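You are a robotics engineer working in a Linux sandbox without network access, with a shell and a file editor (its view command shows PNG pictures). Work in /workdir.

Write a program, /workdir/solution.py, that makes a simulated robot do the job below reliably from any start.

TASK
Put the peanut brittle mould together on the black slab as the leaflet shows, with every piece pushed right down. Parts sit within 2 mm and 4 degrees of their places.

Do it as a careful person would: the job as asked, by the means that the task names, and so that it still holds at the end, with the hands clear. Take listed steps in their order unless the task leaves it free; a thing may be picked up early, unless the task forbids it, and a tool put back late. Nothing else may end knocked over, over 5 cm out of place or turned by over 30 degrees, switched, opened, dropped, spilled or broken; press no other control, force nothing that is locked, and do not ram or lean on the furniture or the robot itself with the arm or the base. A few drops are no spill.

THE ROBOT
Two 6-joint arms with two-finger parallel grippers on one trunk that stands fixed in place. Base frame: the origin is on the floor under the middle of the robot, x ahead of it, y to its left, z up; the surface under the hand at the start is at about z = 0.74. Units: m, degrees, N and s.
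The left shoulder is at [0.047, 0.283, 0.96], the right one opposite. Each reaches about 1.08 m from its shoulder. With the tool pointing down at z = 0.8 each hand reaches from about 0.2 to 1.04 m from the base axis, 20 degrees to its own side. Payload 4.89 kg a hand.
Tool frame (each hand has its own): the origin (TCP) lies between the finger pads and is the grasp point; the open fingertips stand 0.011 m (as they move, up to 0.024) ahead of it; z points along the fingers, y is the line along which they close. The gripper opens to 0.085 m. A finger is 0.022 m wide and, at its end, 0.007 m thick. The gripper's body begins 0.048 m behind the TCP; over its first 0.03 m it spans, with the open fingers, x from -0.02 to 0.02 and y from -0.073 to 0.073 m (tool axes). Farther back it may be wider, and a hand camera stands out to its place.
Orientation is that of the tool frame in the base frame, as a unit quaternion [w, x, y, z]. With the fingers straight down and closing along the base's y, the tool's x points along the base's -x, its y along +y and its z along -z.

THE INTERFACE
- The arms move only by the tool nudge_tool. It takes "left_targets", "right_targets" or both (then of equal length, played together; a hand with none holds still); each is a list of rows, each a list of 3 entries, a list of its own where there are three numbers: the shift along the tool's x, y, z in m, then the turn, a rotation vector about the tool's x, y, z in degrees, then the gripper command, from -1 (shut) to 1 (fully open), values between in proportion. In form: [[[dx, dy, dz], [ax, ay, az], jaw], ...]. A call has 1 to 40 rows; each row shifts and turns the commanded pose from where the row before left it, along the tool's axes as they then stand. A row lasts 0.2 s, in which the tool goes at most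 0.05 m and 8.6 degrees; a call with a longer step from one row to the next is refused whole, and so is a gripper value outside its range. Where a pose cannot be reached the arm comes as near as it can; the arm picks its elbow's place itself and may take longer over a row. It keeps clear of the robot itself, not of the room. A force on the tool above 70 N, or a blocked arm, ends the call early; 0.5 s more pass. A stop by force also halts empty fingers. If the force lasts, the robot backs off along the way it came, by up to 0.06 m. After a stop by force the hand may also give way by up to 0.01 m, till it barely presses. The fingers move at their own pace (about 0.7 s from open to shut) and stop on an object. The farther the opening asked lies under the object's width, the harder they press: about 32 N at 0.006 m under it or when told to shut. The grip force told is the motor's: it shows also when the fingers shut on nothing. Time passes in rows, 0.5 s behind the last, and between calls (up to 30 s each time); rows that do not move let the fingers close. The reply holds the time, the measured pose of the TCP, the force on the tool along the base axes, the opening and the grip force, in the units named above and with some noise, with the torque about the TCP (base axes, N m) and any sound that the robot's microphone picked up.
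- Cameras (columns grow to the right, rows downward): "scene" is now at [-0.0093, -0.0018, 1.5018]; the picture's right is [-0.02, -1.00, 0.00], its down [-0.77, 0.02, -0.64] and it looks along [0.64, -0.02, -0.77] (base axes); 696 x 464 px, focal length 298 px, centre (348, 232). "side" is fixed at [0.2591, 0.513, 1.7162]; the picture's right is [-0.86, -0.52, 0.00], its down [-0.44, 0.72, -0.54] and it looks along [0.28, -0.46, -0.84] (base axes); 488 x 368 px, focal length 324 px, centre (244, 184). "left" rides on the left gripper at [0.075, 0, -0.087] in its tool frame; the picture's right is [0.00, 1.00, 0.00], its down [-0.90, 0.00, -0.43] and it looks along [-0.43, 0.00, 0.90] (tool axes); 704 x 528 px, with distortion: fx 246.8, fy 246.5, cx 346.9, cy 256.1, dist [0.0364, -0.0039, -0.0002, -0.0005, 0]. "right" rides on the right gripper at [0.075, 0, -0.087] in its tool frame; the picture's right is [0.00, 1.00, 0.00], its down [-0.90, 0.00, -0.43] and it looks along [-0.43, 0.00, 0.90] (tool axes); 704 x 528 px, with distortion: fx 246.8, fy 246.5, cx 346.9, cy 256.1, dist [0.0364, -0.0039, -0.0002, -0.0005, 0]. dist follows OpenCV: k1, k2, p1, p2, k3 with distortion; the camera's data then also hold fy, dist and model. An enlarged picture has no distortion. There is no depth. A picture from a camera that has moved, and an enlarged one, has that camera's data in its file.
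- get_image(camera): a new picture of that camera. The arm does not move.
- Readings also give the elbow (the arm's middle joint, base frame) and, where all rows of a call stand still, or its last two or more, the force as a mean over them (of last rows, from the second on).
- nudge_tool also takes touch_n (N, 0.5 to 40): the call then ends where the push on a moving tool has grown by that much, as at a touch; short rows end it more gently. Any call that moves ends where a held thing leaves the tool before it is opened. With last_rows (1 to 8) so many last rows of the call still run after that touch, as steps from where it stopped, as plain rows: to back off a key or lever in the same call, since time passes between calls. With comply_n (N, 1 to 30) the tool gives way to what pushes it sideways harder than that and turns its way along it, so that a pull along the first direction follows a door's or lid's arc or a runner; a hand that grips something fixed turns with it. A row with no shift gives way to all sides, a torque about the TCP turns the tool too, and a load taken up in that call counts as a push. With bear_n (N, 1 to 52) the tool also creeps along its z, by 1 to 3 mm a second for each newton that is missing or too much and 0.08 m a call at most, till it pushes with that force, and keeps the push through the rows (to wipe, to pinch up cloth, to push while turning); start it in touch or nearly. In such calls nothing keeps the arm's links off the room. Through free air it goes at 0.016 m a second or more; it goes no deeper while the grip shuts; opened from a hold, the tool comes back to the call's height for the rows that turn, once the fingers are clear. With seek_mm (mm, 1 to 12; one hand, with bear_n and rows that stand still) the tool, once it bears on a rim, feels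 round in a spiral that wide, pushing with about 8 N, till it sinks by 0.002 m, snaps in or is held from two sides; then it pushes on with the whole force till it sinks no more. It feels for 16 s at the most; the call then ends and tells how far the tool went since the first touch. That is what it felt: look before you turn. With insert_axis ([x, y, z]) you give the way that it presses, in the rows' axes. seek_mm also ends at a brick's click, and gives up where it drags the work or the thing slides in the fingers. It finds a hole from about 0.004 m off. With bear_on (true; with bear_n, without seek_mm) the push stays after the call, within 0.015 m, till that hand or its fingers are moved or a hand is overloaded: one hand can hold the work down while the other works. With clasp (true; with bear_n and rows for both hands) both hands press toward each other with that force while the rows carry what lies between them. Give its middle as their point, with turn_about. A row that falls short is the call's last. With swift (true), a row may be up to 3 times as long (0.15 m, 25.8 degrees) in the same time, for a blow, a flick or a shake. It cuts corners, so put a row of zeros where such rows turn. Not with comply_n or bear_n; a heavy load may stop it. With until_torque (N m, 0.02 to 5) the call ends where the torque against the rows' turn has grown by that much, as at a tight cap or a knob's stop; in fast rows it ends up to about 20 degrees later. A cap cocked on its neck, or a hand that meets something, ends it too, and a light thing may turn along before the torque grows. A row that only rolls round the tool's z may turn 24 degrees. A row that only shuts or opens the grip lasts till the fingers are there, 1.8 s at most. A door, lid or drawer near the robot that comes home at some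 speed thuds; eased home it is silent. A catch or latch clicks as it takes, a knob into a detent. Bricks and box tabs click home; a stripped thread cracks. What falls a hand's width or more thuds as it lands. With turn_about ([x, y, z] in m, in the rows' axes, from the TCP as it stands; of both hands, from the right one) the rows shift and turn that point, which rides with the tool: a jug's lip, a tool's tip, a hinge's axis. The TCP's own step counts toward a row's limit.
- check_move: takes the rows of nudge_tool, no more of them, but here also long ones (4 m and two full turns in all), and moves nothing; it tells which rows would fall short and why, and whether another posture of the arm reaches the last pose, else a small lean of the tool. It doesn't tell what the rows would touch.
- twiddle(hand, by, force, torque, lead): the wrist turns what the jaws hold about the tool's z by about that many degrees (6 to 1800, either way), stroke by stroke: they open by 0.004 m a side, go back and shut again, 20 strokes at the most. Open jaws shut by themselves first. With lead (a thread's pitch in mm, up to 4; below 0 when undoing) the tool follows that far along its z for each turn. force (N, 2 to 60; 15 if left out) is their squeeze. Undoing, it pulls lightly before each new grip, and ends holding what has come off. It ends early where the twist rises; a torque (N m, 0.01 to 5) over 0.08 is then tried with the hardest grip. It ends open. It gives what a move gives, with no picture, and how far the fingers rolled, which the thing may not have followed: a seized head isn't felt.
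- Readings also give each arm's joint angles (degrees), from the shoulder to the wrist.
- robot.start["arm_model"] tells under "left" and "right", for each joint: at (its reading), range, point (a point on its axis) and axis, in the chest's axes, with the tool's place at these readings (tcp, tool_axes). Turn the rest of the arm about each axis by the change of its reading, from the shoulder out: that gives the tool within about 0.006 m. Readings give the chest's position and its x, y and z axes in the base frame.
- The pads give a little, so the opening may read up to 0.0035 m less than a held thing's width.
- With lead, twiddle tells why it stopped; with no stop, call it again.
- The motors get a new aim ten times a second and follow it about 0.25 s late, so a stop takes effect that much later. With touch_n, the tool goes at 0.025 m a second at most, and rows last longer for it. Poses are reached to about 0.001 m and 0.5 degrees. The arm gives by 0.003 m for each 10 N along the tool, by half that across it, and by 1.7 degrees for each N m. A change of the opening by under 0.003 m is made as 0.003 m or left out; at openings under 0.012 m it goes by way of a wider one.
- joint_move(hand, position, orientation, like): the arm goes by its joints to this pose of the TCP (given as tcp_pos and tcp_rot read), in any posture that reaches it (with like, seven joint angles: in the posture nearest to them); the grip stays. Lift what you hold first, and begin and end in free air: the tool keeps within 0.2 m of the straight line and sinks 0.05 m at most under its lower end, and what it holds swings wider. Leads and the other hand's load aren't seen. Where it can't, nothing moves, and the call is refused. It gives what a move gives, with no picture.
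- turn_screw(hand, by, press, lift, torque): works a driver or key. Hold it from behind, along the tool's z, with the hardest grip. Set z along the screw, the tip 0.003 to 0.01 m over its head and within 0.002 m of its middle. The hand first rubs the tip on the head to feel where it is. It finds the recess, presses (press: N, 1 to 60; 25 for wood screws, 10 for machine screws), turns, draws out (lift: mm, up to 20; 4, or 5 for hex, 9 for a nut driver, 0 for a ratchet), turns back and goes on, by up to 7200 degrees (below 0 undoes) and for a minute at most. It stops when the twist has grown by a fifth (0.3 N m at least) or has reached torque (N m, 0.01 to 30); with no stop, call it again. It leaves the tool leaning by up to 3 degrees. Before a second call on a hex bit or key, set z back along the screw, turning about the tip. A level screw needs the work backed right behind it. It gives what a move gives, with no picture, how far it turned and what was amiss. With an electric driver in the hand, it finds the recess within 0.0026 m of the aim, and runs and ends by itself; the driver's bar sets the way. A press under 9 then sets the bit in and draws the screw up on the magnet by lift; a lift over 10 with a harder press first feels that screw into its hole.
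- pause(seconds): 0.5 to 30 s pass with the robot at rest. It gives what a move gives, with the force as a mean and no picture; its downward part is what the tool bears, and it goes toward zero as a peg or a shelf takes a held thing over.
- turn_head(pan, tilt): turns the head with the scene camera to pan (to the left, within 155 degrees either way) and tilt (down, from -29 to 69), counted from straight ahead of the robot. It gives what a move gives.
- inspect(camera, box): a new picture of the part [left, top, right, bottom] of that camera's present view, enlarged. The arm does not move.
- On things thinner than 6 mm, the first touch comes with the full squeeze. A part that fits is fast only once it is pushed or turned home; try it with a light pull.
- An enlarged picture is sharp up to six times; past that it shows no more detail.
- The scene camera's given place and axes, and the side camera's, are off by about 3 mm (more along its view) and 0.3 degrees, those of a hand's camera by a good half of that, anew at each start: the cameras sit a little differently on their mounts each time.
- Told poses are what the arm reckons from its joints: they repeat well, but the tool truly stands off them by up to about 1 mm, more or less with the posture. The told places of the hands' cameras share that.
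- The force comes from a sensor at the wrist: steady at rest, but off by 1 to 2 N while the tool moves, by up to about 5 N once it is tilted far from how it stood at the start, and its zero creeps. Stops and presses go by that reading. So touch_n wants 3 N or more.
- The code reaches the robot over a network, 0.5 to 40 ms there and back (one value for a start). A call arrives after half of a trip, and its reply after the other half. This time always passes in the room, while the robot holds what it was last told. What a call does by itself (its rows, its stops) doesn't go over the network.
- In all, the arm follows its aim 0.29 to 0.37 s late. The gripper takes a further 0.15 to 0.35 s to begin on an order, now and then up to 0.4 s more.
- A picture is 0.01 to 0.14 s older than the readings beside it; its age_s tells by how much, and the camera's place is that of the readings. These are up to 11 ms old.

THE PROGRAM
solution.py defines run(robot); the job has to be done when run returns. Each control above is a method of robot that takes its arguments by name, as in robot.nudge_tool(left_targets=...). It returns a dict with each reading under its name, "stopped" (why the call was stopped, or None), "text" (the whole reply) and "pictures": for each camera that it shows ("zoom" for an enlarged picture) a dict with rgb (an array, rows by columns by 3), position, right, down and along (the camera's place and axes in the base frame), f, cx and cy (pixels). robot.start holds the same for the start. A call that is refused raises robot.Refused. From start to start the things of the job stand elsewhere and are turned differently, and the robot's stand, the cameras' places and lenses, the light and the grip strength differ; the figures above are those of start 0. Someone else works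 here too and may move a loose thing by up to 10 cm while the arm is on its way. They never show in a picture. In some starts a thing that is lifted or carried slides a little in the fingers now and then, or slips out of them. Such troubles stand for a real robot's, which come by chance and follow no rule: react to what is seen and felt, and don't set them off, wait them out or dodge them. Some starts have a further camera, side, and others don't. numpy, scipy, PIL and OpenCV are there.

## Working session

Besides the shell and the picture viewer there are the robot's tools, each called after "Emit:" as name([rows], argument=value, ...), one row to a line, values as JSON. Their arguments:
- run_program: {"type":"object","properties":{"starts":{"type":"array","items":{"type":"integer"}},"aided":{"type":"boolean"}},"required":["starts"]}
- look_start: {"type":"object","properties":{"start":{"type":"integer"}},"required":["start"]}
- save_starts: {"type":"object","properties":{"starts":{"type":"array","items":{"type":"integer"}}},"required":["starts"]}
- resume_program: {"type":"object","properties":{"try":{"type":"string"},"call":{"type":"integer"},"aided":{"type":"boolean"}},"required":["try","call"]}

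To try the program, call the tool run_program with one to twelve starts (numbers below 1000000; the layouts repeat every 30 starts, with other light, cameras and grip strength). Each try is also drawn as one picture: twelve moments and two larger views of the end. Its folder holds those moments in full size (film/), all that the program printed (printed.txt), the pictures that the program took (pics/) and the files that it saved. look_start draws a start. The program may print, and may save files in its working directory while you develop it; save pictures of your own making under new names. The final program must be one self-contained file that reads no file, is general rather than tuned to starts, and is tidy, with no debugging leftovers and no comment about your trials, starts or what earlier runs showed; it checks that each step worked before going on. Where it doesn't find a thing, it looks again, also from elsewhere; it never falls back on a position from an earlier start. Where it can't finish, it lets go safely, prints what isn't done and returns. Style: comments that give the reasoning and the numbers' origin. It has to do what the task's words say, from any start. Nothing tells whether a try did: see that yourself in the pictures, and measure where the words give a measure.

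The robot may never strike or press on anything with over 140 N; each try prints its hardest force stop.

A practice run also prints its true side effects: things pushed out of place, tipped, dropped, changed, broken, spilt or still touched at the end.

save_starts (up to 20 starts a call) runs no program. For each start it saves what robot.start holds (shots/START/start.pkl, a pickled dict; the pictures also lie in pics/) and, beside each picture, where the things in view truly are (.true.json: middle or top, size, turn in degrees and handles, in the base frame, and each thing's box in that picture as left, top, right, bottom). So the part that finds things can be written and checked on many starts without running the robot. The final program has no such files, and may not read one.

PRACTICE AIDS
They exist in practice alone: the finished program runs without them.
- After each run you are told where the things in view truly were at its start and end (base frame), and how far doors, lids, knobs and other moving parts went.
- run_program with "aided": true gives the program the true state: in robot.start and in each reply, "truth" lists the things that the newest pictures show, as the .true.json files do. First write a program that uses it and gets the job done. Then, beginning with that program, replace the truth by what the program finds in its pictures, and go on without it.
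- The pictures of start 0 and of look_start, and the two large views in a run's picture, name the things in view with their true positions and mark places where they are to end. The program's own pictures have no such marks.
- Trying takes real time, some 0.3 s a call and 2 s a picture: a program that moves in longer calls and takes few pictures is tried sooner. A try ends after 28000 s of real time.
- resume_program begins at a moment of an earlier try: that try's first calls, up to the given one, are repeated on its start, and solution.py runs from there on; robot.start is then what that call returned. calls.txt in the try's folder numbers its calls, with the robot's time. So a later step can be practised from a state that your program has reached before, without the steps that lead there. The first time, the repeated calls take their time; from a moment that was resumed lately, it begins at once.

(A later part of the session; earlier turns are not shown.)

```bash
cd /workdir; cat dev/src/c_vision.py dev/src/d_find.py
```

```text
# --------------------------------------------------------------------------------------- vision

def camera_pose(picture):
    left, _, right = np.linalg.svd(np.column_stack([picture[k] for k in ("right", "down", "along")]))
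    return pose(picture["position"], left @ right)


class View:
    """A picture without distortion, with its camera's pose and its edge pixels."""

    def __init__(self, picture, correction=np.eye(4), hidden_by=(), cast=1.0):
        self.T = camera_pose(picture) @ correction
        self.f, self.middle = picture["f"], np.array([picture["cx"], picture["cy"]]) - 0.5
        rgb = (np.asarray(picture["rgb"]) / cast).astype(np.float32)
        self.size = np.array(rgb.shape[1::-1])
        self.rgb = cv2.GaussianBlur(rgb, (0, 0), 1.0)
        self.free = np.zeros(rgb.shape[:2], np.uint8)
        self.free[3:-3, 3:-3] = 1
        for T, half in hidden_by:
            uv, depth = self.project(apply(T, CORNERS * (half + MM)))
            if (depth > 0.01).sum() > 2:
                cv2.fillConvexPoly(self.free, cv2.convexHull(uv[depth > 0.01].round().astype(np.int32)), 0)
        self.find_edge_pixels()

    @property
    def eye(self):
        return self.T[:3, 3]

    def project(self, points):
        local = (points - self.eye) @ self.T[:3, :3]
        return self.middle + self.f * local[..., :2] / np.maximum(local[..., 2:], 1e-3), local[..., 2]

    def rays(self, uv):
        return unit(np.concatenate([(uv - self.middle) / self.f, np.ones_like(uv[..., :1])], -1)) @ self.T[:3, :3].T

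    def at(self, image, uv):
        column, row = np.moveaxis(np.clip(np.rint(uv), 0, self.size - 1).astype(np.intp), -1, 0)
        return image[row, column]

    def find_edge_pixels(self):
        # Logarithms make an edge's strength independent of the light; hue counts more than
        # brightness since wood on wood differs mostly in hue and shadows mostly in brightness.
        r, g, b = cv2.split(np.log(self.rgb + 20))
        self.tint = cv2.GaussianBlur(np.dstack([r - g, g - b]), (0, 0), 0.7)
        channels = (r + g + b) / 3, 1.2 * self.tint[..., 0], 0.7 * self.tint[..., 1]
        gx, gy = (np.array([cv2.Scharr(c, -1, i, 1 - i) / 32 for c in channels]) for i in (1, 0))
        xx, xy, yy = (gx * gx).sum(0), (gx * gy).sum(0), (gy * gy).sum(0)
        angle = np.arctan2(2 * xy, xx - yy) / 2
        slope = np.sqrt((xx + yy + np.hypot(xx - yy, 2 * xy)) / 2)
        nx, ny = np.cos(angle), np.sin(angle)
        v, u = np.indices(slope.shape, np.float32)
        ahead, behind = (cv2.remap(slope, u + s * nx, v + s * ny, cv2.INTER_LINEAR) for s in (1, -1))
        floor = max(2.5 * np.median(slope), 0.008)  # most pixels hold nothing but grain
        ridge = (slope > floor) & (slope >= ahead) & (slope > behind) & (self.free > 0)
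        ridge[0, 0] = True
        offset = (ahead - behind)[ridge] / (2 * (2 * slope - ahead - behind)[ridge] + 1e-9)
        self.edge_normal = np.column_stack([nx[ridge], ny[ridge]])
        self.edge_at = np.column_stack([u[ridge], v[ridge]]) + self.edge_normal * offset[:, None]
        self.edge_strength = slope[ridge] ** 2 / (slope[ridge] ** 2 + 0.032 ** 2)  # wood grain: 0.015
        _, labels = cv2.distanceTransformWithLabels((~ridge).astype(np.uint8), cv2.DIST_L2, 5,
                                                    labelType=cv2.DIST_LABEL_PIXEL)
        self.nearest_edge = labels - 1

    def locate(self, points, directions):
        """Pixel, picture normal and pixels per metre of edge points."""
        uv, depth = self.project(points)
        run = self.project(points + directions * MM)[0] - uv
        return uv, unit(run[..., ::-1] * (1, -1) + 1e-9), self.f / np.maximum(depth, 1e-3)

    def edge_near(self, uv, normal):
        """The nearest edge pixel: its offset along the normal, and how well it suits that edge."""
        index = self.at(self.nearest_edge, uv)
        to = self.edge_at[index] - uv
        offset = (to * normal).sum(-1)
        aside = (to * to).sum(-1) - offset ** 2
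        agreement = (self.edge_normal[index] * normal).sum(-1) ** 2
        return offset, self.edge_strength[index] * agreement ** 6 * (aside < 2.5)

    def response(self, uv, normal, slack):
        """From 0 to 1: whether the picture has an edge here, within `slack` pixels."""
        offset, suits = self.edge_near(uv, normal)
        return suits * np.exp(-0.5 * (offset / slack) ** 2)

    def overhead(self, z, centre, half, cell):
        """The level plane at z seen from above: colours, where they are valid, and the places."""
        axes = [np.arange(c - h, c + h, cell) for c, h in zip(centre, half)]
        places = np.stack(np.broadcast_arrays(axes[0][None], axes[1][:, None], z), -1)
        uv = self.project(places)[0].astype(np.float32)
        return cv2.remap(self.rgb, uv, None, cv2.INTER_LINEAR), self.at(self.free, uv) > 0, places


def hidden(points, eye, bodies):
    """Which points have a body between them and the eye."""
    result = np.zeros(len(points), bool)
    for body in (body for body in bodies if body.shape.boxes):
        start, ends = apply(inverse(body.T), eye), apply(inverse(body.T), points)
        centres, halves = (np.array(v) for v in zip(*[(T[:3, 3], half) for T, half in body.shape.boxes]))
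        low, high = centres - halves, centres + halves
        # Shrunk a little, so that a body doesn't hide the edges that it merely touches.
        inset = 0.2 * MM + body.shape.rounding
        low[:, 1:] += inset
        high[:, 1:] -= inset
        low[:, 0] += inset
        high[:, 0] -= inset

        def crosses(low, high, ends):
            a, b = ((side[:, None] - start) / (ends - start + 1e-12) for side in (low, high))
            enter, leave = np.minimum(a, b).max(-1), np.maximum(a, b).min(-1)
            return ((enter < leave) & (enter < 1) & (leave > 0)).any(0)

        near = np.flatnonzero(crosses(low.min(0)[None], high.max(0)[None], ends))
        result[near] |= crosses(low, high, ends[near])
    return result


def visible_edges(body, view, others=(), anywhere=False):
    """The body's edge points that the view should show, in its own frame, and their directions."""
    point, direction, a, b = np.moveaxis(body.shape.edges, 1, 0)
    sight = unit(apply(inverse(body.T), view.eye) - point)
    facing_a, facing_b = (sight * a).sum(1) > 0, (sight * b).sum(1) > 0
    keep = (facing_a | facing_b) & (np.abs((sight * direction).sum(1)) < 0.9)
    if body.shape.rounding:  # a rounded edge is sharp only in outline, where the ray grazes it
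        keep &= facing_a != facing_b
        out = unit(np.cross(sight, direction))
        out *= np.sign((out * (a + b)).sum(1))[:, None]
        point = point + body.shape.rounding * (out - a - b)
    world = apply(body.T, point)
    keep &= anywhere | (view.at(view.free, view.project(world)[0]) > 0)
    keep[keep] = ~hidden(world[keep], view.eye, [body, *(o for o in others if o is not body)])
    return point[keep], direction[keep]


# How far things may be off in a fit: mm along, then degrees about, their own axes.
FIXED = (0.001,) * 6
ON_TABLE = (10, 10, 0.01, 0.001, 0.001, 3)
GUESSED = (3, 2, 2, 6, 1.5, 1.5)
SURVEYED = (3, 2, 2, 0.5, 1, 1.5)
SEATED = (0.7, 0.7, 0.01, 0.01, 0.01, 0.3)  # heights are felt far better than they are seen
UNMOVED = (0.1, 0.1, 0.05, 0.1, 0.02, 0.05)
ARM_ERROR = (1, 1, 1, 0.12, 0.12, 0.12)


def fit(bodies, views, others=(), reach=3 * MM, cameras=()):
    """Move bodies (and cameras) till their edges lie on the pictures' edges.

    bodies are (body, sigma) pairs and cameras (view, sigma) pairs, with sigmas as above.
    Each model point is drawn to all edge pixels within reach, ever more to the nearest.
    Returns the correction found for each camera.
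    """
    movers, sigmas = zip(*bodies, *cameras)
    sigma = np.concatenate([np.r_[np.array(s[:3]) * MM, np.radians(s[3:])] for s in sigmas])
    first = [thing.T for thing in movers]
    state = np.zeros(len(sigma))
    scene = [*others, *(body for body, _ in bodies if body not in others)]
    widths = np.geomspace(reach / 2, 0.1 * MM, 7)
    for stage, width in enumerate(widths):
        if stage % 3 == 0:
            seen = [(i, view, *visible_edges(body, view, scene))
                    for i, (body, _) in enumerate(bodies) for view in views]
        terms = []
        for i, view, point, direction in seen:
            if not len(point):
                continue
            T = bodies[i][0].T
            world = apply(T, point)
            uv, normal, scale = view.locate(world, direction @ T[:3, :3].T)
            blur = np.hypot(width * scale, 0.6)
            steps = 1.5 * np.arange(-int(blur.max() * 1.7) - 1, int(blur.max() * 1.7) + 2)
            offset, suits = view.edge_near(uv[:, None] + steps[:, None] * normal[:, None], normal[:, None])
            # How the pixel moves along the normal as the point moves: `pull`, in the base frame.
            pull = np.column_stack([normal, -((uv - view.middle) * normal).sum(1) / view.f])
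            pull = scale[:, None] * pull @ view.T[:3, :3].T
            J = np.zeros((len(point), len(sigma)))
            blocks = [(i, T, 1)] + [(k, view.T, -1) for k, thing in enumerate(movers) if thing is view]
            for k, frame, sign in blocks:
                J[:, 6 * k:6 * k + 3] = sign * pull @ frame[:3, :3]
                J[:, 6 * k + 3:6 * k + 6] = sign * np.cross(world - frame[:3, 3], pull) @ frame[:3, :3]
            terms.append((J, offset + steps, suits * (np.abs(offset) <= 0.75), blur, 0.4 * MM * scale + 0.4))
        step = np.zeros(len(sigma))
        for _ in range(5):
            H, g = np.diag(sigma ** -2.0), -state / sigma ** 2
            for J, offset, suits, blur, noise in terms:
                share = suits * np.exp(-0.5 * ((offset - (J @ step)[:, None]) / blur[:, None]) ** 2)
                share /= (share.sum(1, keepdims=True) + 0.15) * noise[:, None] ** 2
                H += J.T @ (J * share.sum(1)[:, None])
                g += J.T @ (share * offset).sum(1)
            step = np.linalg.solve(H, g)
        state += step
        changes = [pose(s[:3], turn(np.degrees(s[3:]))) for s in state.reshape(-1, 6)]
        for thing, T, change in zip(movers, first, changes):
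            thing.T = T @ change
    return changes[len(bodies):]


def edge_responses(body, views, others=()):
    """How well each visible edge point is met, and whether its edge runs across the body."""
    responses, across = [np.zeros(0)], [np.zeros(0, bool)]
    for view in views:
        point, direction = visible_edges(body, view, others)
        uv, normal, scale = view.locate(apply(body.T, point), direction @ body.T[:3, :3].T)
        responses.append(view.response(uv, normal, np.hypot(0.35 * MM * scale, 0.7)))
        across.append(np.abs(direction[:, 0]) < 0.9)
    return np.concatenate(responses), np.concatenate(across)


def support(body, views, others=()):
    """The mean edge response along the body and across it."""
    response, across = edge_responses(body, views, others)
    return tuple(response[part].sum() / (part.sum() + 3) for part in (~across, across))


def blackness(rgb, valid):
    """Much darker than the table, which fills most of the picture, and not brown."""
    r, g, _ = np.moveaxis(np.log((rgb + 5) / np.median(rgb[valid] + 5, axis=0)), -1, 0)
    return np.clip((-g - 0.25) / 0.25, 0, 1) * np.clip((0.3 - (r - g)) / 0.1, 0, 1)


def yellowness(rgb, valid):
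    """Pale wood has far less blue than green, unlike table, slab and paper."""
    tint = np.log((rgb[..., 1] + 5) / (rgb[..., 2] + 5))
    return np.clip((tint - np.median(tint[valid]) - 0.08) / 0.15, 0, 1)


def find_plate(view, shape, likeness, centre, half):
    """Find the slab or a board as the rectangle that is alike inside and unlike around it."""
    cell = 4 * MM
    rgb, valid, places = view.overhead(TABLE_Z + 2 * shape.half[2], centre, half, cell)
    image = np.where(valid, likeness(rgb, valid), 0.3).astype(np.float32)
    grid = np.moveaxis(np.mgrid[-52:53, -52:53][::-1] * cell, 0, -1)
    best = (0, None)
    for yaw in range(-180, 0, 3):
        outside = (np.abs(grid @ turn(Z * yaw)[:2, :2]) - shape.half[:2]).max(-1)
        inner, rim, ring = outside < 0, (outside < 0) & (outside > -0.02), (outside > 0) & (outside < 0.02)
        kernel = (inner / inner.sum() + rim / rim.sum()) / 2 - ring / ring.sum()
        score = cv2.filter2D(image, -1, kernel.astype(np.float32), borderType=cv2.BORDER_CONSTANT)
        if score.max() > best[0]:
            spot = places[np.unravel_index(score.argmax(), score.shape)]
            best = (score.max(), Body(shape, pose(spot - shape.half[2] * Z, turn(Z * yaw))))
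    return best[1] if best[0] > 0.4 else None


def free_table(view, start, axis, length, half_width):
    """The x or y at which the green table top ends, going from `start` along that base axis."""
    cell, window = 2 * MM, 40
    way = np.eye(2)[axis]
    rgb, valid, places = view.overhead(TABLE_Z, start[:2] + way * length / 2,
                                       way * length / 2 + way[::-1] * half_width, cell)
    green, valid, places = (np.moveaxis(a, 1 - axis, 0) for a in (np.log(rgb + 5) @ (-0.7, 1, -0.3), valid, places))
    rows = np.flatnonzero(valid.sum(1) > 10)
    profile = np.array([np.median(green[row, valid[row]]) for row in rows])
    # The long windows pass over a piece that lies across the way, the short ones place the step.
    drops = [np.median(profile[max(i - window, 0):i]) - np.median(profile[i:i + window])
             + profile[i - 5:i].mean() - profile[i:i + 5].mean() for i in range(8, len(rows) - 15)]
    return places[rows[8 + np.argmax(drops)], 0, axis] if drops and max(drops) > 0.05 else None


# ------------------------------------------------------------------------------- finding pieces
# Pieces stand in racks, lean on boards, lie on their sides or have been dropped, so nothing is
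# assumed about their poses: every straight edge in space is tried as a long edge of every piece.

def straight_edges(view):
    """End pixels of the picture's straight edges, by Hough voting; slots and grooves are bridged."""
    at, normal = view.edge_at, view.edge_normal
    bins = (np.rint(2 * heading(normal.T))[:, None] + np.arange(-14, 15)).astype(int) % 360
    angle = np.radians(bins / 2)
    distance = np.cos(angle) * at[:, :1] + np.sin(angle) * at[:, 1:]
    cells = bins * 1200 + np.rint(distance / 1.5).astype(int) + 600
    votes, unused, found = np.zeros(360 * 1200), np.ones(len(at), bool), []
    np.add.at(votes, cells, view.edge_strength[:, None])

    def line_through(points):
        run, middle = cv2.fitLine(points.astype(np.float32), cv2.DIST_L2, 0, 0.01, 0.01).reshape(2, 2)
        return middle, run, run[::-1] * (1, -1)

    while votes.max() > 10:
        voters = on = unused & (cells == votes.argmax()).any(1)
        for _ in range(2):
            middle, run, across = line_through(at[on])
            on = voters | unused & (np.abs((at - middle) @ across) < 1) & (np.abs(normal @ across) > 0.94)
        points = at[on][np.argsort(at[on] @ run)]
        for part in np.split(points, 1 + np.flatnonzero(np.diff(points @ run) > 18)):
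            if len(part) > 25:
                middle, run, _ = line_through(part)
                found.append(middle + np.outer((part[[0, -1]] - middle) @ run, run))
        np.subtract.at(votes, cells[on], view.edge_strength[on, None])
        unused &= ~on
    return np.reshape(found, (-1, 2, 2))


def line_responses(view, starts, ends, slack=0.9):
    """The mean edge response along each of many stretches in space."""
    points = starts[:, None] + np.linspace(0.03, 0.97, 24)[:, None] * (ends - starts)[:, None]
    uv, normal, _ = view.locate(points, unit(ends - starts)[:, None])
    return (view.response(uv, normal, slack) * (view.at(view.free, uv) > 0)).mean(1)


def lines_in_space(views):
    """Stretches just above the table that all views show as an edge, the best first."""
    rays = [view.rays(straight_edges(view)) for view in views]
    found = [np.zeros((0, 2, 3))]
    for a, b in itertools.combinations(range(len(views)), 2):
        i, j = np.indices((len(rays[a]), len(rays[b]))).reshape(2, -1)
        sights, eyes = (rays[a][i], rays[b][j]), (views[a].eye, views[b].eye)
        planes = [unit(np.cross(sight[:, 0], sight[:, 1])) for sight in sights]
        run = np.cross(*planes) + 1e-12
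        ends = np.concatenate([
            eyes[k] + sights[k] * (planes[1 - k] @ (eyes[1 - k] - eyes[k]))[:, None, None]
            / (sights[k] @ planes[1 - k][..., None] + 1e-12) for k in (0, 1)], axis=1)
        order = np.argsort((ends * run[:, None]).sum(-1), axis=1)
        shared = np.take_along_axis(ends, order[:, 1:3, None], axis=1)  # what both views show of it
        found.append(shared[(np.linalg.norm(run, axis=1) > 0.15) & (np.abs(unit(run)[:, 2]) < 0.6)
                            & (order[:, 0] // 2 != order[:, 1] // 2)
                            & (np.abs(shared[..., 2] - (TABLE_Z + 0.042)).max(1) < 0.045)])
    found = np.concatenate(found)
    length = np.linalg.norm(found[:, 1] - found[:, 0], axis=1)
    responses = np.array([line_responses(view, found[:, 0], found[:, 1]) for view in views])
    worth = np.minimum(length, 0.12) * (responses.mean(0) + responses.min(0)) * (length > 0.04)
    return found[[k for k in np.argsort(-worth) if worth[k] > 0.03]]


def pieces_along(line, shapes, views):
    """Poses of the shapes that have the line as a long edge and their other long edges on edges too."""
    run, middle = unit(line[1] - line[0]), line.mean(0)
    level = unit(np.cross(Z, run))
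    rolls = np.arange(0, 180, 7.5)
    frames = np.array([turn(run * roll) @ np.column_stack([run, level, np.cross(run, level)]) for roll in rolls])
    signs = CORNERS[:4] * (0, 1, 1)
    offsets, profiles = np.arange(-36, 36.1, 0.5) * MM, []
    for view in views:  # to one view all lines along `run` differ only in how far aside they seem
        aside = unit(np.cross(run, middle - view.eye))
        profiles.append((aside, line_responses(view, *(end + np.outer(offsets, aside) for end in line))))
    for shape in shapes:
        corners = (signs * shape.half) @ frames.transpose(0, 2, 1)  # by roll and corner
        edges = middle + corners[:, None] - corners[:, :, None]     # by roll, the line's corner and corner
        score = np.where(np.abs(wrap(rolls, 90)) < 1, 0.4, 0)[:, None]
        for view, (aside, profile) in zip(views, profiles):
            sight, ahead = edges - view.eye, np.cross(aside, run)
            shown = ((sight @ frames[:, None]) * signs < 0).any(-1)
            seems = (sight @ aside) / (sight @ ahead) * ((middle - view.eye) @ ahead)
            score = score + (shown * (np.interp(seems, offsets, profile) - 0.25)).sum(-1)
        score[edges[..., 2].min(-1) - abs(line[1, 2] - line[0, 2]) / 2 < TABLE_Z - 3 * MM] = -np.inf
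        for _ in range(2):
            roll, corner = np.unravel_index(score.argmax(), score.shape)
            if score[roll, corner] < 0.8:
                break
            score[np.abs(wrap(rolls - rolls[roll], 180)) < 20, corner] = -np.inf
            for flip in (0, 180):
                yield Body(shape, pose(middle - corners[roll, corner], frames[roll] @ turn(X * flip)))


def slide(body, views, reach):
    """Shift the body lengthwise, by up to `reach`, to where its edges are met best; tells how well."""
    steps = np.arange(0, reach, 2.2 / views[0].locate(body.centre, X)[2])  # about two pixels each
    shifts = np.r_[steps, -steps[1:]][:, None] * body.T[:3, 0]
    score, count = -0.03 * np.linalg.norm(shifts, axis=1) / MM * (reach < 0.01), 0
    for view in views:
        point, direction = visible_edges(body, view, anywhere=True)
        some = (np.arange(len(point)) % 2 == 0) | (np.abs(direction[:, 0]) < 0.9)
        point, direction = apply(body.T, point[some]), direction[some] @ body.T[:3, :3].T
        count += len(point)
        normal, uv = view.locate(point, direction)[1], view.project(point + shifts[:, None])[0]
        score += ((view.response(uv, normal, 1.3) - 0.25) * (view.at(view.free, uv) > 0)).sum(1)
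    body.T = shifted(body.T, shifts[score.argmax()])
    return score.max() / count


def level(body, views, others):
    """The roll of a thin piece shows poorly; within a few degrees of a face, it rests on that face."""
    off = wrap(heading(body.T[2, 2:0:-1]), 90)
    if abs(off) < 8:
        body.T = body.T @ pose(R=turn(-off * X))
        fit([(body, SURVEYED)], views, others, 2 * MM)


def material(body, views, others=()):
    """How much of the body has its material's colour.  Steel mirrors, so only its top counts."""
    shares = []
    grid = np.column_stack([np.linspace(-0.92, 0.92, 20), np.tile((0.5, -0.5), 10), np.tile((0.5, -0.5), 10)])
    for view in views:
        for axis, side in itertools.product((1, 2), (-1, 1)):
            normal = side * body.T[:3, axis]
            if normal @ unit(view.eye - body.centre) > 0.3 and (body.shape.wooden or normal[2] > 0.7):
                points = apply(body.T, np.where(np.arange(3) == axis, side, grid) * body.shape.half)
                uv = view.project(points[~hidden(points, view.eye, others)])[0]
                red, yellow = view.at(view.tint, uv[view.at(view.free, uv) > 0]).T
                # The pieces' wood has about (0.35, 0.32), the boards (0.19, 0.33), steel (0, 0).
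                shares += list(np.clip((red - 0.8 * yellow + 0.02) / 0.05, 0, 1) * np.clip(red / 0.07 - 1, 0, 1)
                               if body.shape.wooden else np.clip((0.26 - np.hypot(red, yellow)) / 0.1, 0, 1))
    return sum(shares) / (len(shares) + 1)


def merit(body, views, others):
    """Edge points met count for a pose and those missed against it; so does how it would rest."""
    response, across = edge_responses(body, views, others)
    gap = clearance(body.boxes(), [TABLE] + [part for other in others if other is not body for part in other.boxes()])
    if gap < -3 * MM or (response[~across] - 0.3).sum() <= 0 or (response[across] - 0.08).sum() <= 0:
        return 0.0
    roll = abs(heading(body.T[2, 2:0:-1]))
    rests = (1 if gap < 3 * MM else 0.7) * np.interp(abs(wrap(roll, 90)), (3, 12, 20), (1, 0.88, 0.65))
    if roll > 135 and not body.shape.wooden:  # thin steel stands only in a rack or seat, right side up
        rests *= 0.7
    score = (response - 0.2).sum() / len(views) / np.sqrt(body.shape.half[0] / MM)
    return rests * material(body, views, others) ** 2 * score


def on_body(line, body, within=2.5 * MM):
    points = apply(inverse(body.T), line[0] + np.array([[0.2], [0.8]]) * (line[1] - line[0]))
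    return np.all(np.abs(points) < body.shape.half + within)


def alike(a, b):
    """Whether two guesses would come to the same when slid and fitted."""
    relative = inverse(a.T) @ b.T
    notched = 1 if a.shape is RAIL else 2
    return (a.shape is b.shape and abs(relative[0, 0]) > 0.9997 and relative[notched, notched] > 0.99
            and np.all(np.abs(relative[:3, 3]) < (0.02, 1.5 * MM, 1.5 * MM)))


SURE, LIKELY = 6.5, 3.3  # merits: pieces in plain view reach 5 and more, shadows and grain up to 3


def find_pieces(views, shapes, known):
    """All pieces of these shapes that the views show among the known bodies, each with its merit."""
    candidates, tried, sure = [], [], list(known)
    for line in lines_in_space(views)[:200]:
        if any(on_body(line, body) for body in sure):
            continue
        length, first = np.linalg.norm(line[1] - line[0]), len(candidates)
        for body in pieces_along(line, [shape for shape in shapes if length < 2 * shape.half[0] + 0.03], views):
            if any(alike(body, other) for other in tried) or material(body, views) < 0.45:
                continue
            tried.append(Body(body.shape, body.T))
            if slide(body, views, abs(body.shape.half[0] - length / 2) + 0.012) > 0.08:
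                fit([(body, GUESSED)], views, known)
                level(body, views, known)
                body.merit = merit(body, views, known)
                candidates.append(body)
        sure += [body for body in candidates[first:] if body.merit > SURE]
    found = []
    for body in sorted(candidates, key=lambda body: -body.merit):
        if body.merit > LIKELY and all(clearance(body.boxes(), other.boxes()) > -1.5 * MM for other in found):
            found.append(body)
    return found
```

```bash
cd /workdir; cat dev/src/e_arm.py dev/src/e_grasp.py
```

```text
# ----------------------------------------------------------------------------------------- arms

class Chain:
    """An arm's kinematics, to know beforehand which poses and which ways round it can manage."""

    def __init__(self, model, chest):
        used = [i for i, axis in enumerate(model["axis"]) if np.any(axis)]
        self.used = used
        self.at = np.array(model["at"])[used]
        self.low, self.high = np.array(model["range"])[used].T
        self.points = apply(chest, np.array(model["point"])[used])
        self.axes = unit(np.array(model["axis"])[used]) @ chest[:3, :3].T
        self.tool = chest @ pose(model["tcp"], turn(turn_of(np.array(model["tool_axes"]).T)))

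    def forward(self, q):
        """Tool pose, and a point on and the direction of each joint's axis."""
        T, points, axes = np.eye(4), [], []
        for point, axis, angle in zip(self.points, self.axes, q - self.at):
            points.append(apply(T, point))
            axes.append(T[:3, :3] @ axis)
            R = turn(axis * angle)
            T = T @ pose(point - R @ point, R)
        return T @ self.tool, np.array(points), np.array(axes)

    def solve(self, goal, q, y_limit):
        """Joint angles for a pose close to that of q; None beyond reach, a joint's stop or y_limit."""
        for _ in range(12):
            T, points, axes = self.forward(q)
            error = np.r_[goal[:3, 3] - T[:3, 3], np.radians(turn_of(goal[:3, :3] @ T[:3, :3].T))]
            if np.abs(error).max() < 1e-3:
                inside = np.all((q > self.low + 3) & (q < self.high - 3))
                return q if inside and points[2:, 1].max() < y_limit else None
            J = np.vstack([np.cross(axes, T[:3, 3] - points).T, axes.T])
            q = q + np.degrees(np.linalg.solve(J.T @ J + 1e-5 * np.eye(6), J.T @ error)).clip(-20, 20)
        return None


def between(A, B, spin, step, step_angle):
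    """Poses from A to B on a straight line that starts and ends gently; the yaw changes by spin."""
    a, b = A[:3, :3], B[:3, :3]
    lean_a, lean_b = (turn_of(swing(-Z, R[:, 2])) for R in (a, b))
    rows = max(gap_between(A, B)[0] / step, np.hypot(spin, np.linalg.norm(lean_b - lean_a)) / step_angle)
    weights = np.ones(int(rows) + 1)
    if rows > 2:
        weights = np.r_[0.3, 0.7, weights[1:], 0.7, 0.3]
    return [pose(A[:3, 3] + t * (B[:3, 3] - A[:3, 3]),
                 turn(lean_a + t * (lean_b - lean_a)) @ turn(Z * (yaw_of(a) + t * spin)) @ DOWN)
            for t in np.cumsum(weights) / weights.sum()]


CAMERA_BOX = box((0.06, 0, -0.11), (0.035, 0.025, 0.025))
FULL_GAP = 0.085


class Hand:
    """One arm with its gripper and camera.  `readings` is shared between the two hands."""

    def __init__(self, robot, side, readings):
        self.robot, self.side, self.readings = robot, side, readings
        self.outward = 1 if side == "left" else -1
        chest = pose(readings["chest position"], np.array(readings["chest axes"]).T)
        self.chain = Chain(readings["arm_model"][side], chest)
        self.opening = FULL_GAP       # as commanded
        self.y_limit = np.inf         # for the joints' middles, where a wall stands beside the arm
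        self.lens = readings["pictures"][side]
        self.told_mount = inverse(self.pose) @ camera_pose(self.lens)
        self.correction = np.eye(4)   # from the camera's told pose to its true one
        self.cast = 1.0               # the camera's colour cast
        self.held, self.grip = None, None  # the piece in the fingers and its pose in the tool frame

    @property
    def pose(self):
        w, x, y, z = self.readings[self.side + "_tcp_rot"]
        return pose(self.readings[self.side + "_tcp_pos"], Rotation.from_quat((x, y, z, w)).as_matrix())

    @property
    def joints(self):
        return np.array(self.readings[self.side + "_joint angles"])[self.chain.used]

    @property
    def gap(self):
        return self.readings[self.side + "_finger_gap"]

    @property
    def load(self):
        """Force and torque in the tool frame, after a call that ended in still rows."""
        return np.array([self.readings[self.side + key] for key in ("_mean force", "_torque")]) @ self.pose[:3, :3]

    @property
    def mount(self):
        return self.told_mount @ self.correction

    def boxes(self):
        """Gripper, camera and held piece in the tool frame."""
        load = placed(self.grip, self.held.shape.boxes) if self.held else []
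        return gripper_boxes(max(self.gap, self.opening)) + [CAMERA_BOX] + load

    def plan(self, goals, step=0.04, start=None):
        """Row poses through the goals and the joint angles at the end; None if the arm can't do it."""
        A, q = start or (self.pose, self.joints)
        poses = []
        for B in goals:
            short = wrap(yaw_of(B[:3, :3]) - yaw_of(A[:3, :3]))
            for spin in (short, short - np.copysign(360, short)):  # the wrist has stops at 175
                leg, end = between(A, B, spin, step, 8.0), q
                for T in leg:
                    end = self.chain.solve(T, end, self.y_limit)
                    if end is None:
                        break
                else:
                    break
            else:
                return None
            poses += leg
            A, q = B, end
        return poses, q

    def note(self, reply):
        """Take in a reply; a piece that has left the fingers is trouble."""
        self.readings.update(reply)
        if self.held:
            self.held.T = self.pose @ self.grip
            # A held 3 mm divider reads 2.9 mm.
            if self.gap < 0.4 * width_between_pads(self.held.shape, self.grip) or "left the tool" in (reply["stopped"] or ""):
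                piece, self.held = self.held, None
                raise Trouble(f"a {piece.shape.name} slipped out of the fingers", piece.centre)
        return reply["stopped"]

    def play(self, poses, rest=0, **options):
        """Run the rows that lead through the poses, then `rest` still rows.  Returns why it stopped."""
        jaw = float(np.clip(2 * self.opening / FULL_GAP - 1, -1, 1))
        steps = [inverse(A) @ B for A, B in zip([self.pose] + poses, poses)] + [np.eye(4)] * rest
        rows = [[S[:3, 3].tolist(), turn_of(S[:3, :3]).tolist(), jaw] for S in steps]
        for first in range(0, len(rows), 40):
            stopped = self.note(self.robot.nudge_tool(**{self.side + "_targets": rows[first:first + 40]}, **options))
            if stopped:
                return stopped
        return None

    def move(self, goal, step=0.02, rest=0, **options):
        way = self.plan([goal], step)
        if way is None:
            raise Trouble(f"the {self.side} arm cannot reach {goal[:3, 3].round(3)}")
        return self.play(way[0], rest, **options)

    def shift(self, by, **options):
        return self.move(shifted(self.pose, by), **options)

    def feel(self, by, force, step=2 * MM):
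        """Go on until something pushes back; the arm's lag adds some 5 N for each mm of a row."""
        rows = int(np.linalg.norm(by) / step) + 1
        way = [shifted(self.pose, by * (k + 1) / rows) for k in range(rows)]
        stopped = self.play(way, touch_n=force)
        if not stopped and gap_between(way[-1], self.pose)[0] > 2 * MM:
            # It still presses.  Rows count from the commanded pose, so bring that back to the hand.
            self.play([self.pose @ inverse(way[-1]) @ self.pose])
        return stopped

    def set_opening(self, opening):
        self.opening = opening
        self.play([], rest=1)

    def aimed(self, eye, target):
        """The tool pose that puts the camera at `eye`, with the target well clear of the fingers."""
        R = pointing(0, target - eye) @ turn(Y * 9)
        return pose(eye - R @ self.mount[:3, 3], R)

    def picture(self, points=None):
        """An enlarged picture that takes in the points, or the camera's whole view."""
        size = np.array(self.lens["rgb"].shape[1::-1])
        corners = np.array([(0, 0), size])
        if points is not None:
            local = apply(inverse(self.pose @ self.mount), points)
            corners = local[:, :2] / local[:, 2:].clip(0.01) * self.lens["f"] + (self.lens["cx"], self.lens["cy"])
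        low = corners.min(0).clip(0, size - 100)
        high = corners.max(0).clip(low + 100, size)
        return self.robot.inspect(camera=self.side, box=[int(v) for v in (*low, *high)])["pictures"]["zoom"]

    def look(self, points=None, hidden_by=()):
        hidden_by = [*hidden_by, *placed(self.pose, gripper_boxes(self.gap))]
        return View(self.picture(points), self.correction, hidden_by, self.cast)

    def calibrate(self):
        """The camera sits some 2 mm off its told place; the open pads in its picture show how."""
        pads = Body(PADS, self.pose)
        view = View(self.picture(envelope(pads, 0.008).corners))
        self.correction, = fit([(pads, FIXED)], [view], reach=6 * MM, cameras=[(view, (2, 2, 3, 0.05, 0.05, 0.15))])
        log('camera', self.side, (self.correction[:3, 3] / MM).round(1), np.round(support(pads, [view]), 2))
        if min(support(pads, [view])) < 0.45:
            raise Trouble(f"the {self.side} camera does not show the fingers")


# --------------------------------------------------------------------------------------- grasps
# A hold is the tool's pose in a piece's frame, a grip the piece's pose in the tool's frame.

DEEP = 19.5 * MM   # fingertips this far down the piece still stay 8 mm above the slab
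APART = 45 * MM    # two grippers on one piece: their links are 39 mm wide
# How far from its middle a piece may be held on its way into the mould.  A short divider's
# fingers must pass between the long ones, which leave them 8 mm to either side.
OFF_MIDDLE = {RAIL: 62 * MM, WALL: 22 * MM, LONG: 47 * MM, SHORT: 5 * MM}


def width_between_pads(shape, grip):
    return 2 * shape.half[np.abs(grip[1, :3]).argmax()]


def hold_on(shape, face, along, camera_side, depth):
    """The hold that comes down on a face, with the fingertips `depth` beyond it."""
    x, z = camera_side * X, -face
    y = np.cross(z, x)
    back = np.abs(face) @ shape.half - depth + fingertip(2 * np.abs(y) @ shape.half)
    return pose(along * X + back * face, np.column_stack([x, y, z]))


def face_held(grip):
    """The face of the piece that looks toward the hand."""
    axis = 1 + np.abs(grip[2, 1:3]).argmax()
    return -np.sign(grip[2, axis]) * np.eye(3)[axis]


def is_top(shape, face):
    return face[2] > 0.5 or (shape is RAIL and face[2] < -0.5)  # a rail is the same either way up


def ready_for_seat(shape, grip):
    return is_top(shape, face_held(grip)) and abs(inverse(grip)[0, 3]) < OFF_MIDDLE[shape]


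def squared(grip):
    """The grip once the pads have shut: they centre the piece and turn its faces flat to theirs."""
    axis = np.abs(grip[1, :3]).argmax()
    pinch = grip[:3, 3] - grip[:3, 0] * grip[0, 3] / grip[0, 0]  # where its axis passes the pads
    R = swing(grip[:3, axis] * np.sign(grip[1, axis]), Y)
    return pose(pinch * (1, 0, 1), R) @ pose(-pinch) @ grip


def grasps(piece, hand):
    """(cost, hold, opening) for all the ways to take a piece from above, the cheapest first."""
    shape, R = piece.shape, piece.T[:3, :3]
    reach = int((shape.half[0] - 0.012) / MM)
    places = [s * MM for s in (0, 10, 20, 27, 35, 46, 56, 72, 90, 110) if s <= reach]
    options = []
    for face, along, camera_side in itertools.product((Y, -Y, Z, -Z), {*places, *(-s for s in places)}, (1, -1)):
        if (R @ face)[2] < 0.6:
            continue
        yaw = abs(yaw_of(R @ hold_on(shape, face, 0, camera_side, 0)[:3, :3]))
        best = 27 * MM * camera_side * (shape is LONG)  # there the camera still sees its end
        cost = 3 * (1 - (R @ face)[2]) + (yaw / 180) ** 3 + abs(along - best) / 0.06
        if is_top(shape, face):
            cost += 8 * (abs(along) > OFF_MIDDLE[shape] - MM)  # two handovers to mend that
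        elif abs(face[1]):
            cost += 4 + max(APART - abs(along), 0) / 0.02 + 8 * (APART - abs(along) > OFF_MIDDLE[shape] - MM)
            # With its top toward the other hand the wrist needn't go to its stop for the handover.
            cost += 0.9 * (shape is not RAIL and camera_side * face[1] * hand.outward < 0)
        else:
            cost += 8
        width = 2 * shape.half[2 if face[1] else 1]
        for depth in (DEEP, 15 * MM, 8 * MM, 5 * MM, 0.0):
            if (depth < 10 * MM and not face[1]) or (depth == 0 and shape.wooden):
                continue  # only flat steel is too thin for more: 0 stands for "down to the ground"
            hold = hold_on(shape, face, along, camera_side, depth)
            pivot = pose(along * X)
            for lean, slack in itertools.product((0, -5, 5, -10, 10, -15, 15), (16 * MM, 10 * MM, 6 * MM)):
                if depth or not lean:
                    options.append((cost + (DEEP - depth) / 0.02 + (lean / 9) ** 2 + 0.006 / slack,
                                    pivot @ pose(R=turn(X * lean)) @ inverse(pivot) @ hold, width + slack))
    return sorted(options, key=lambda option: option[0])
```

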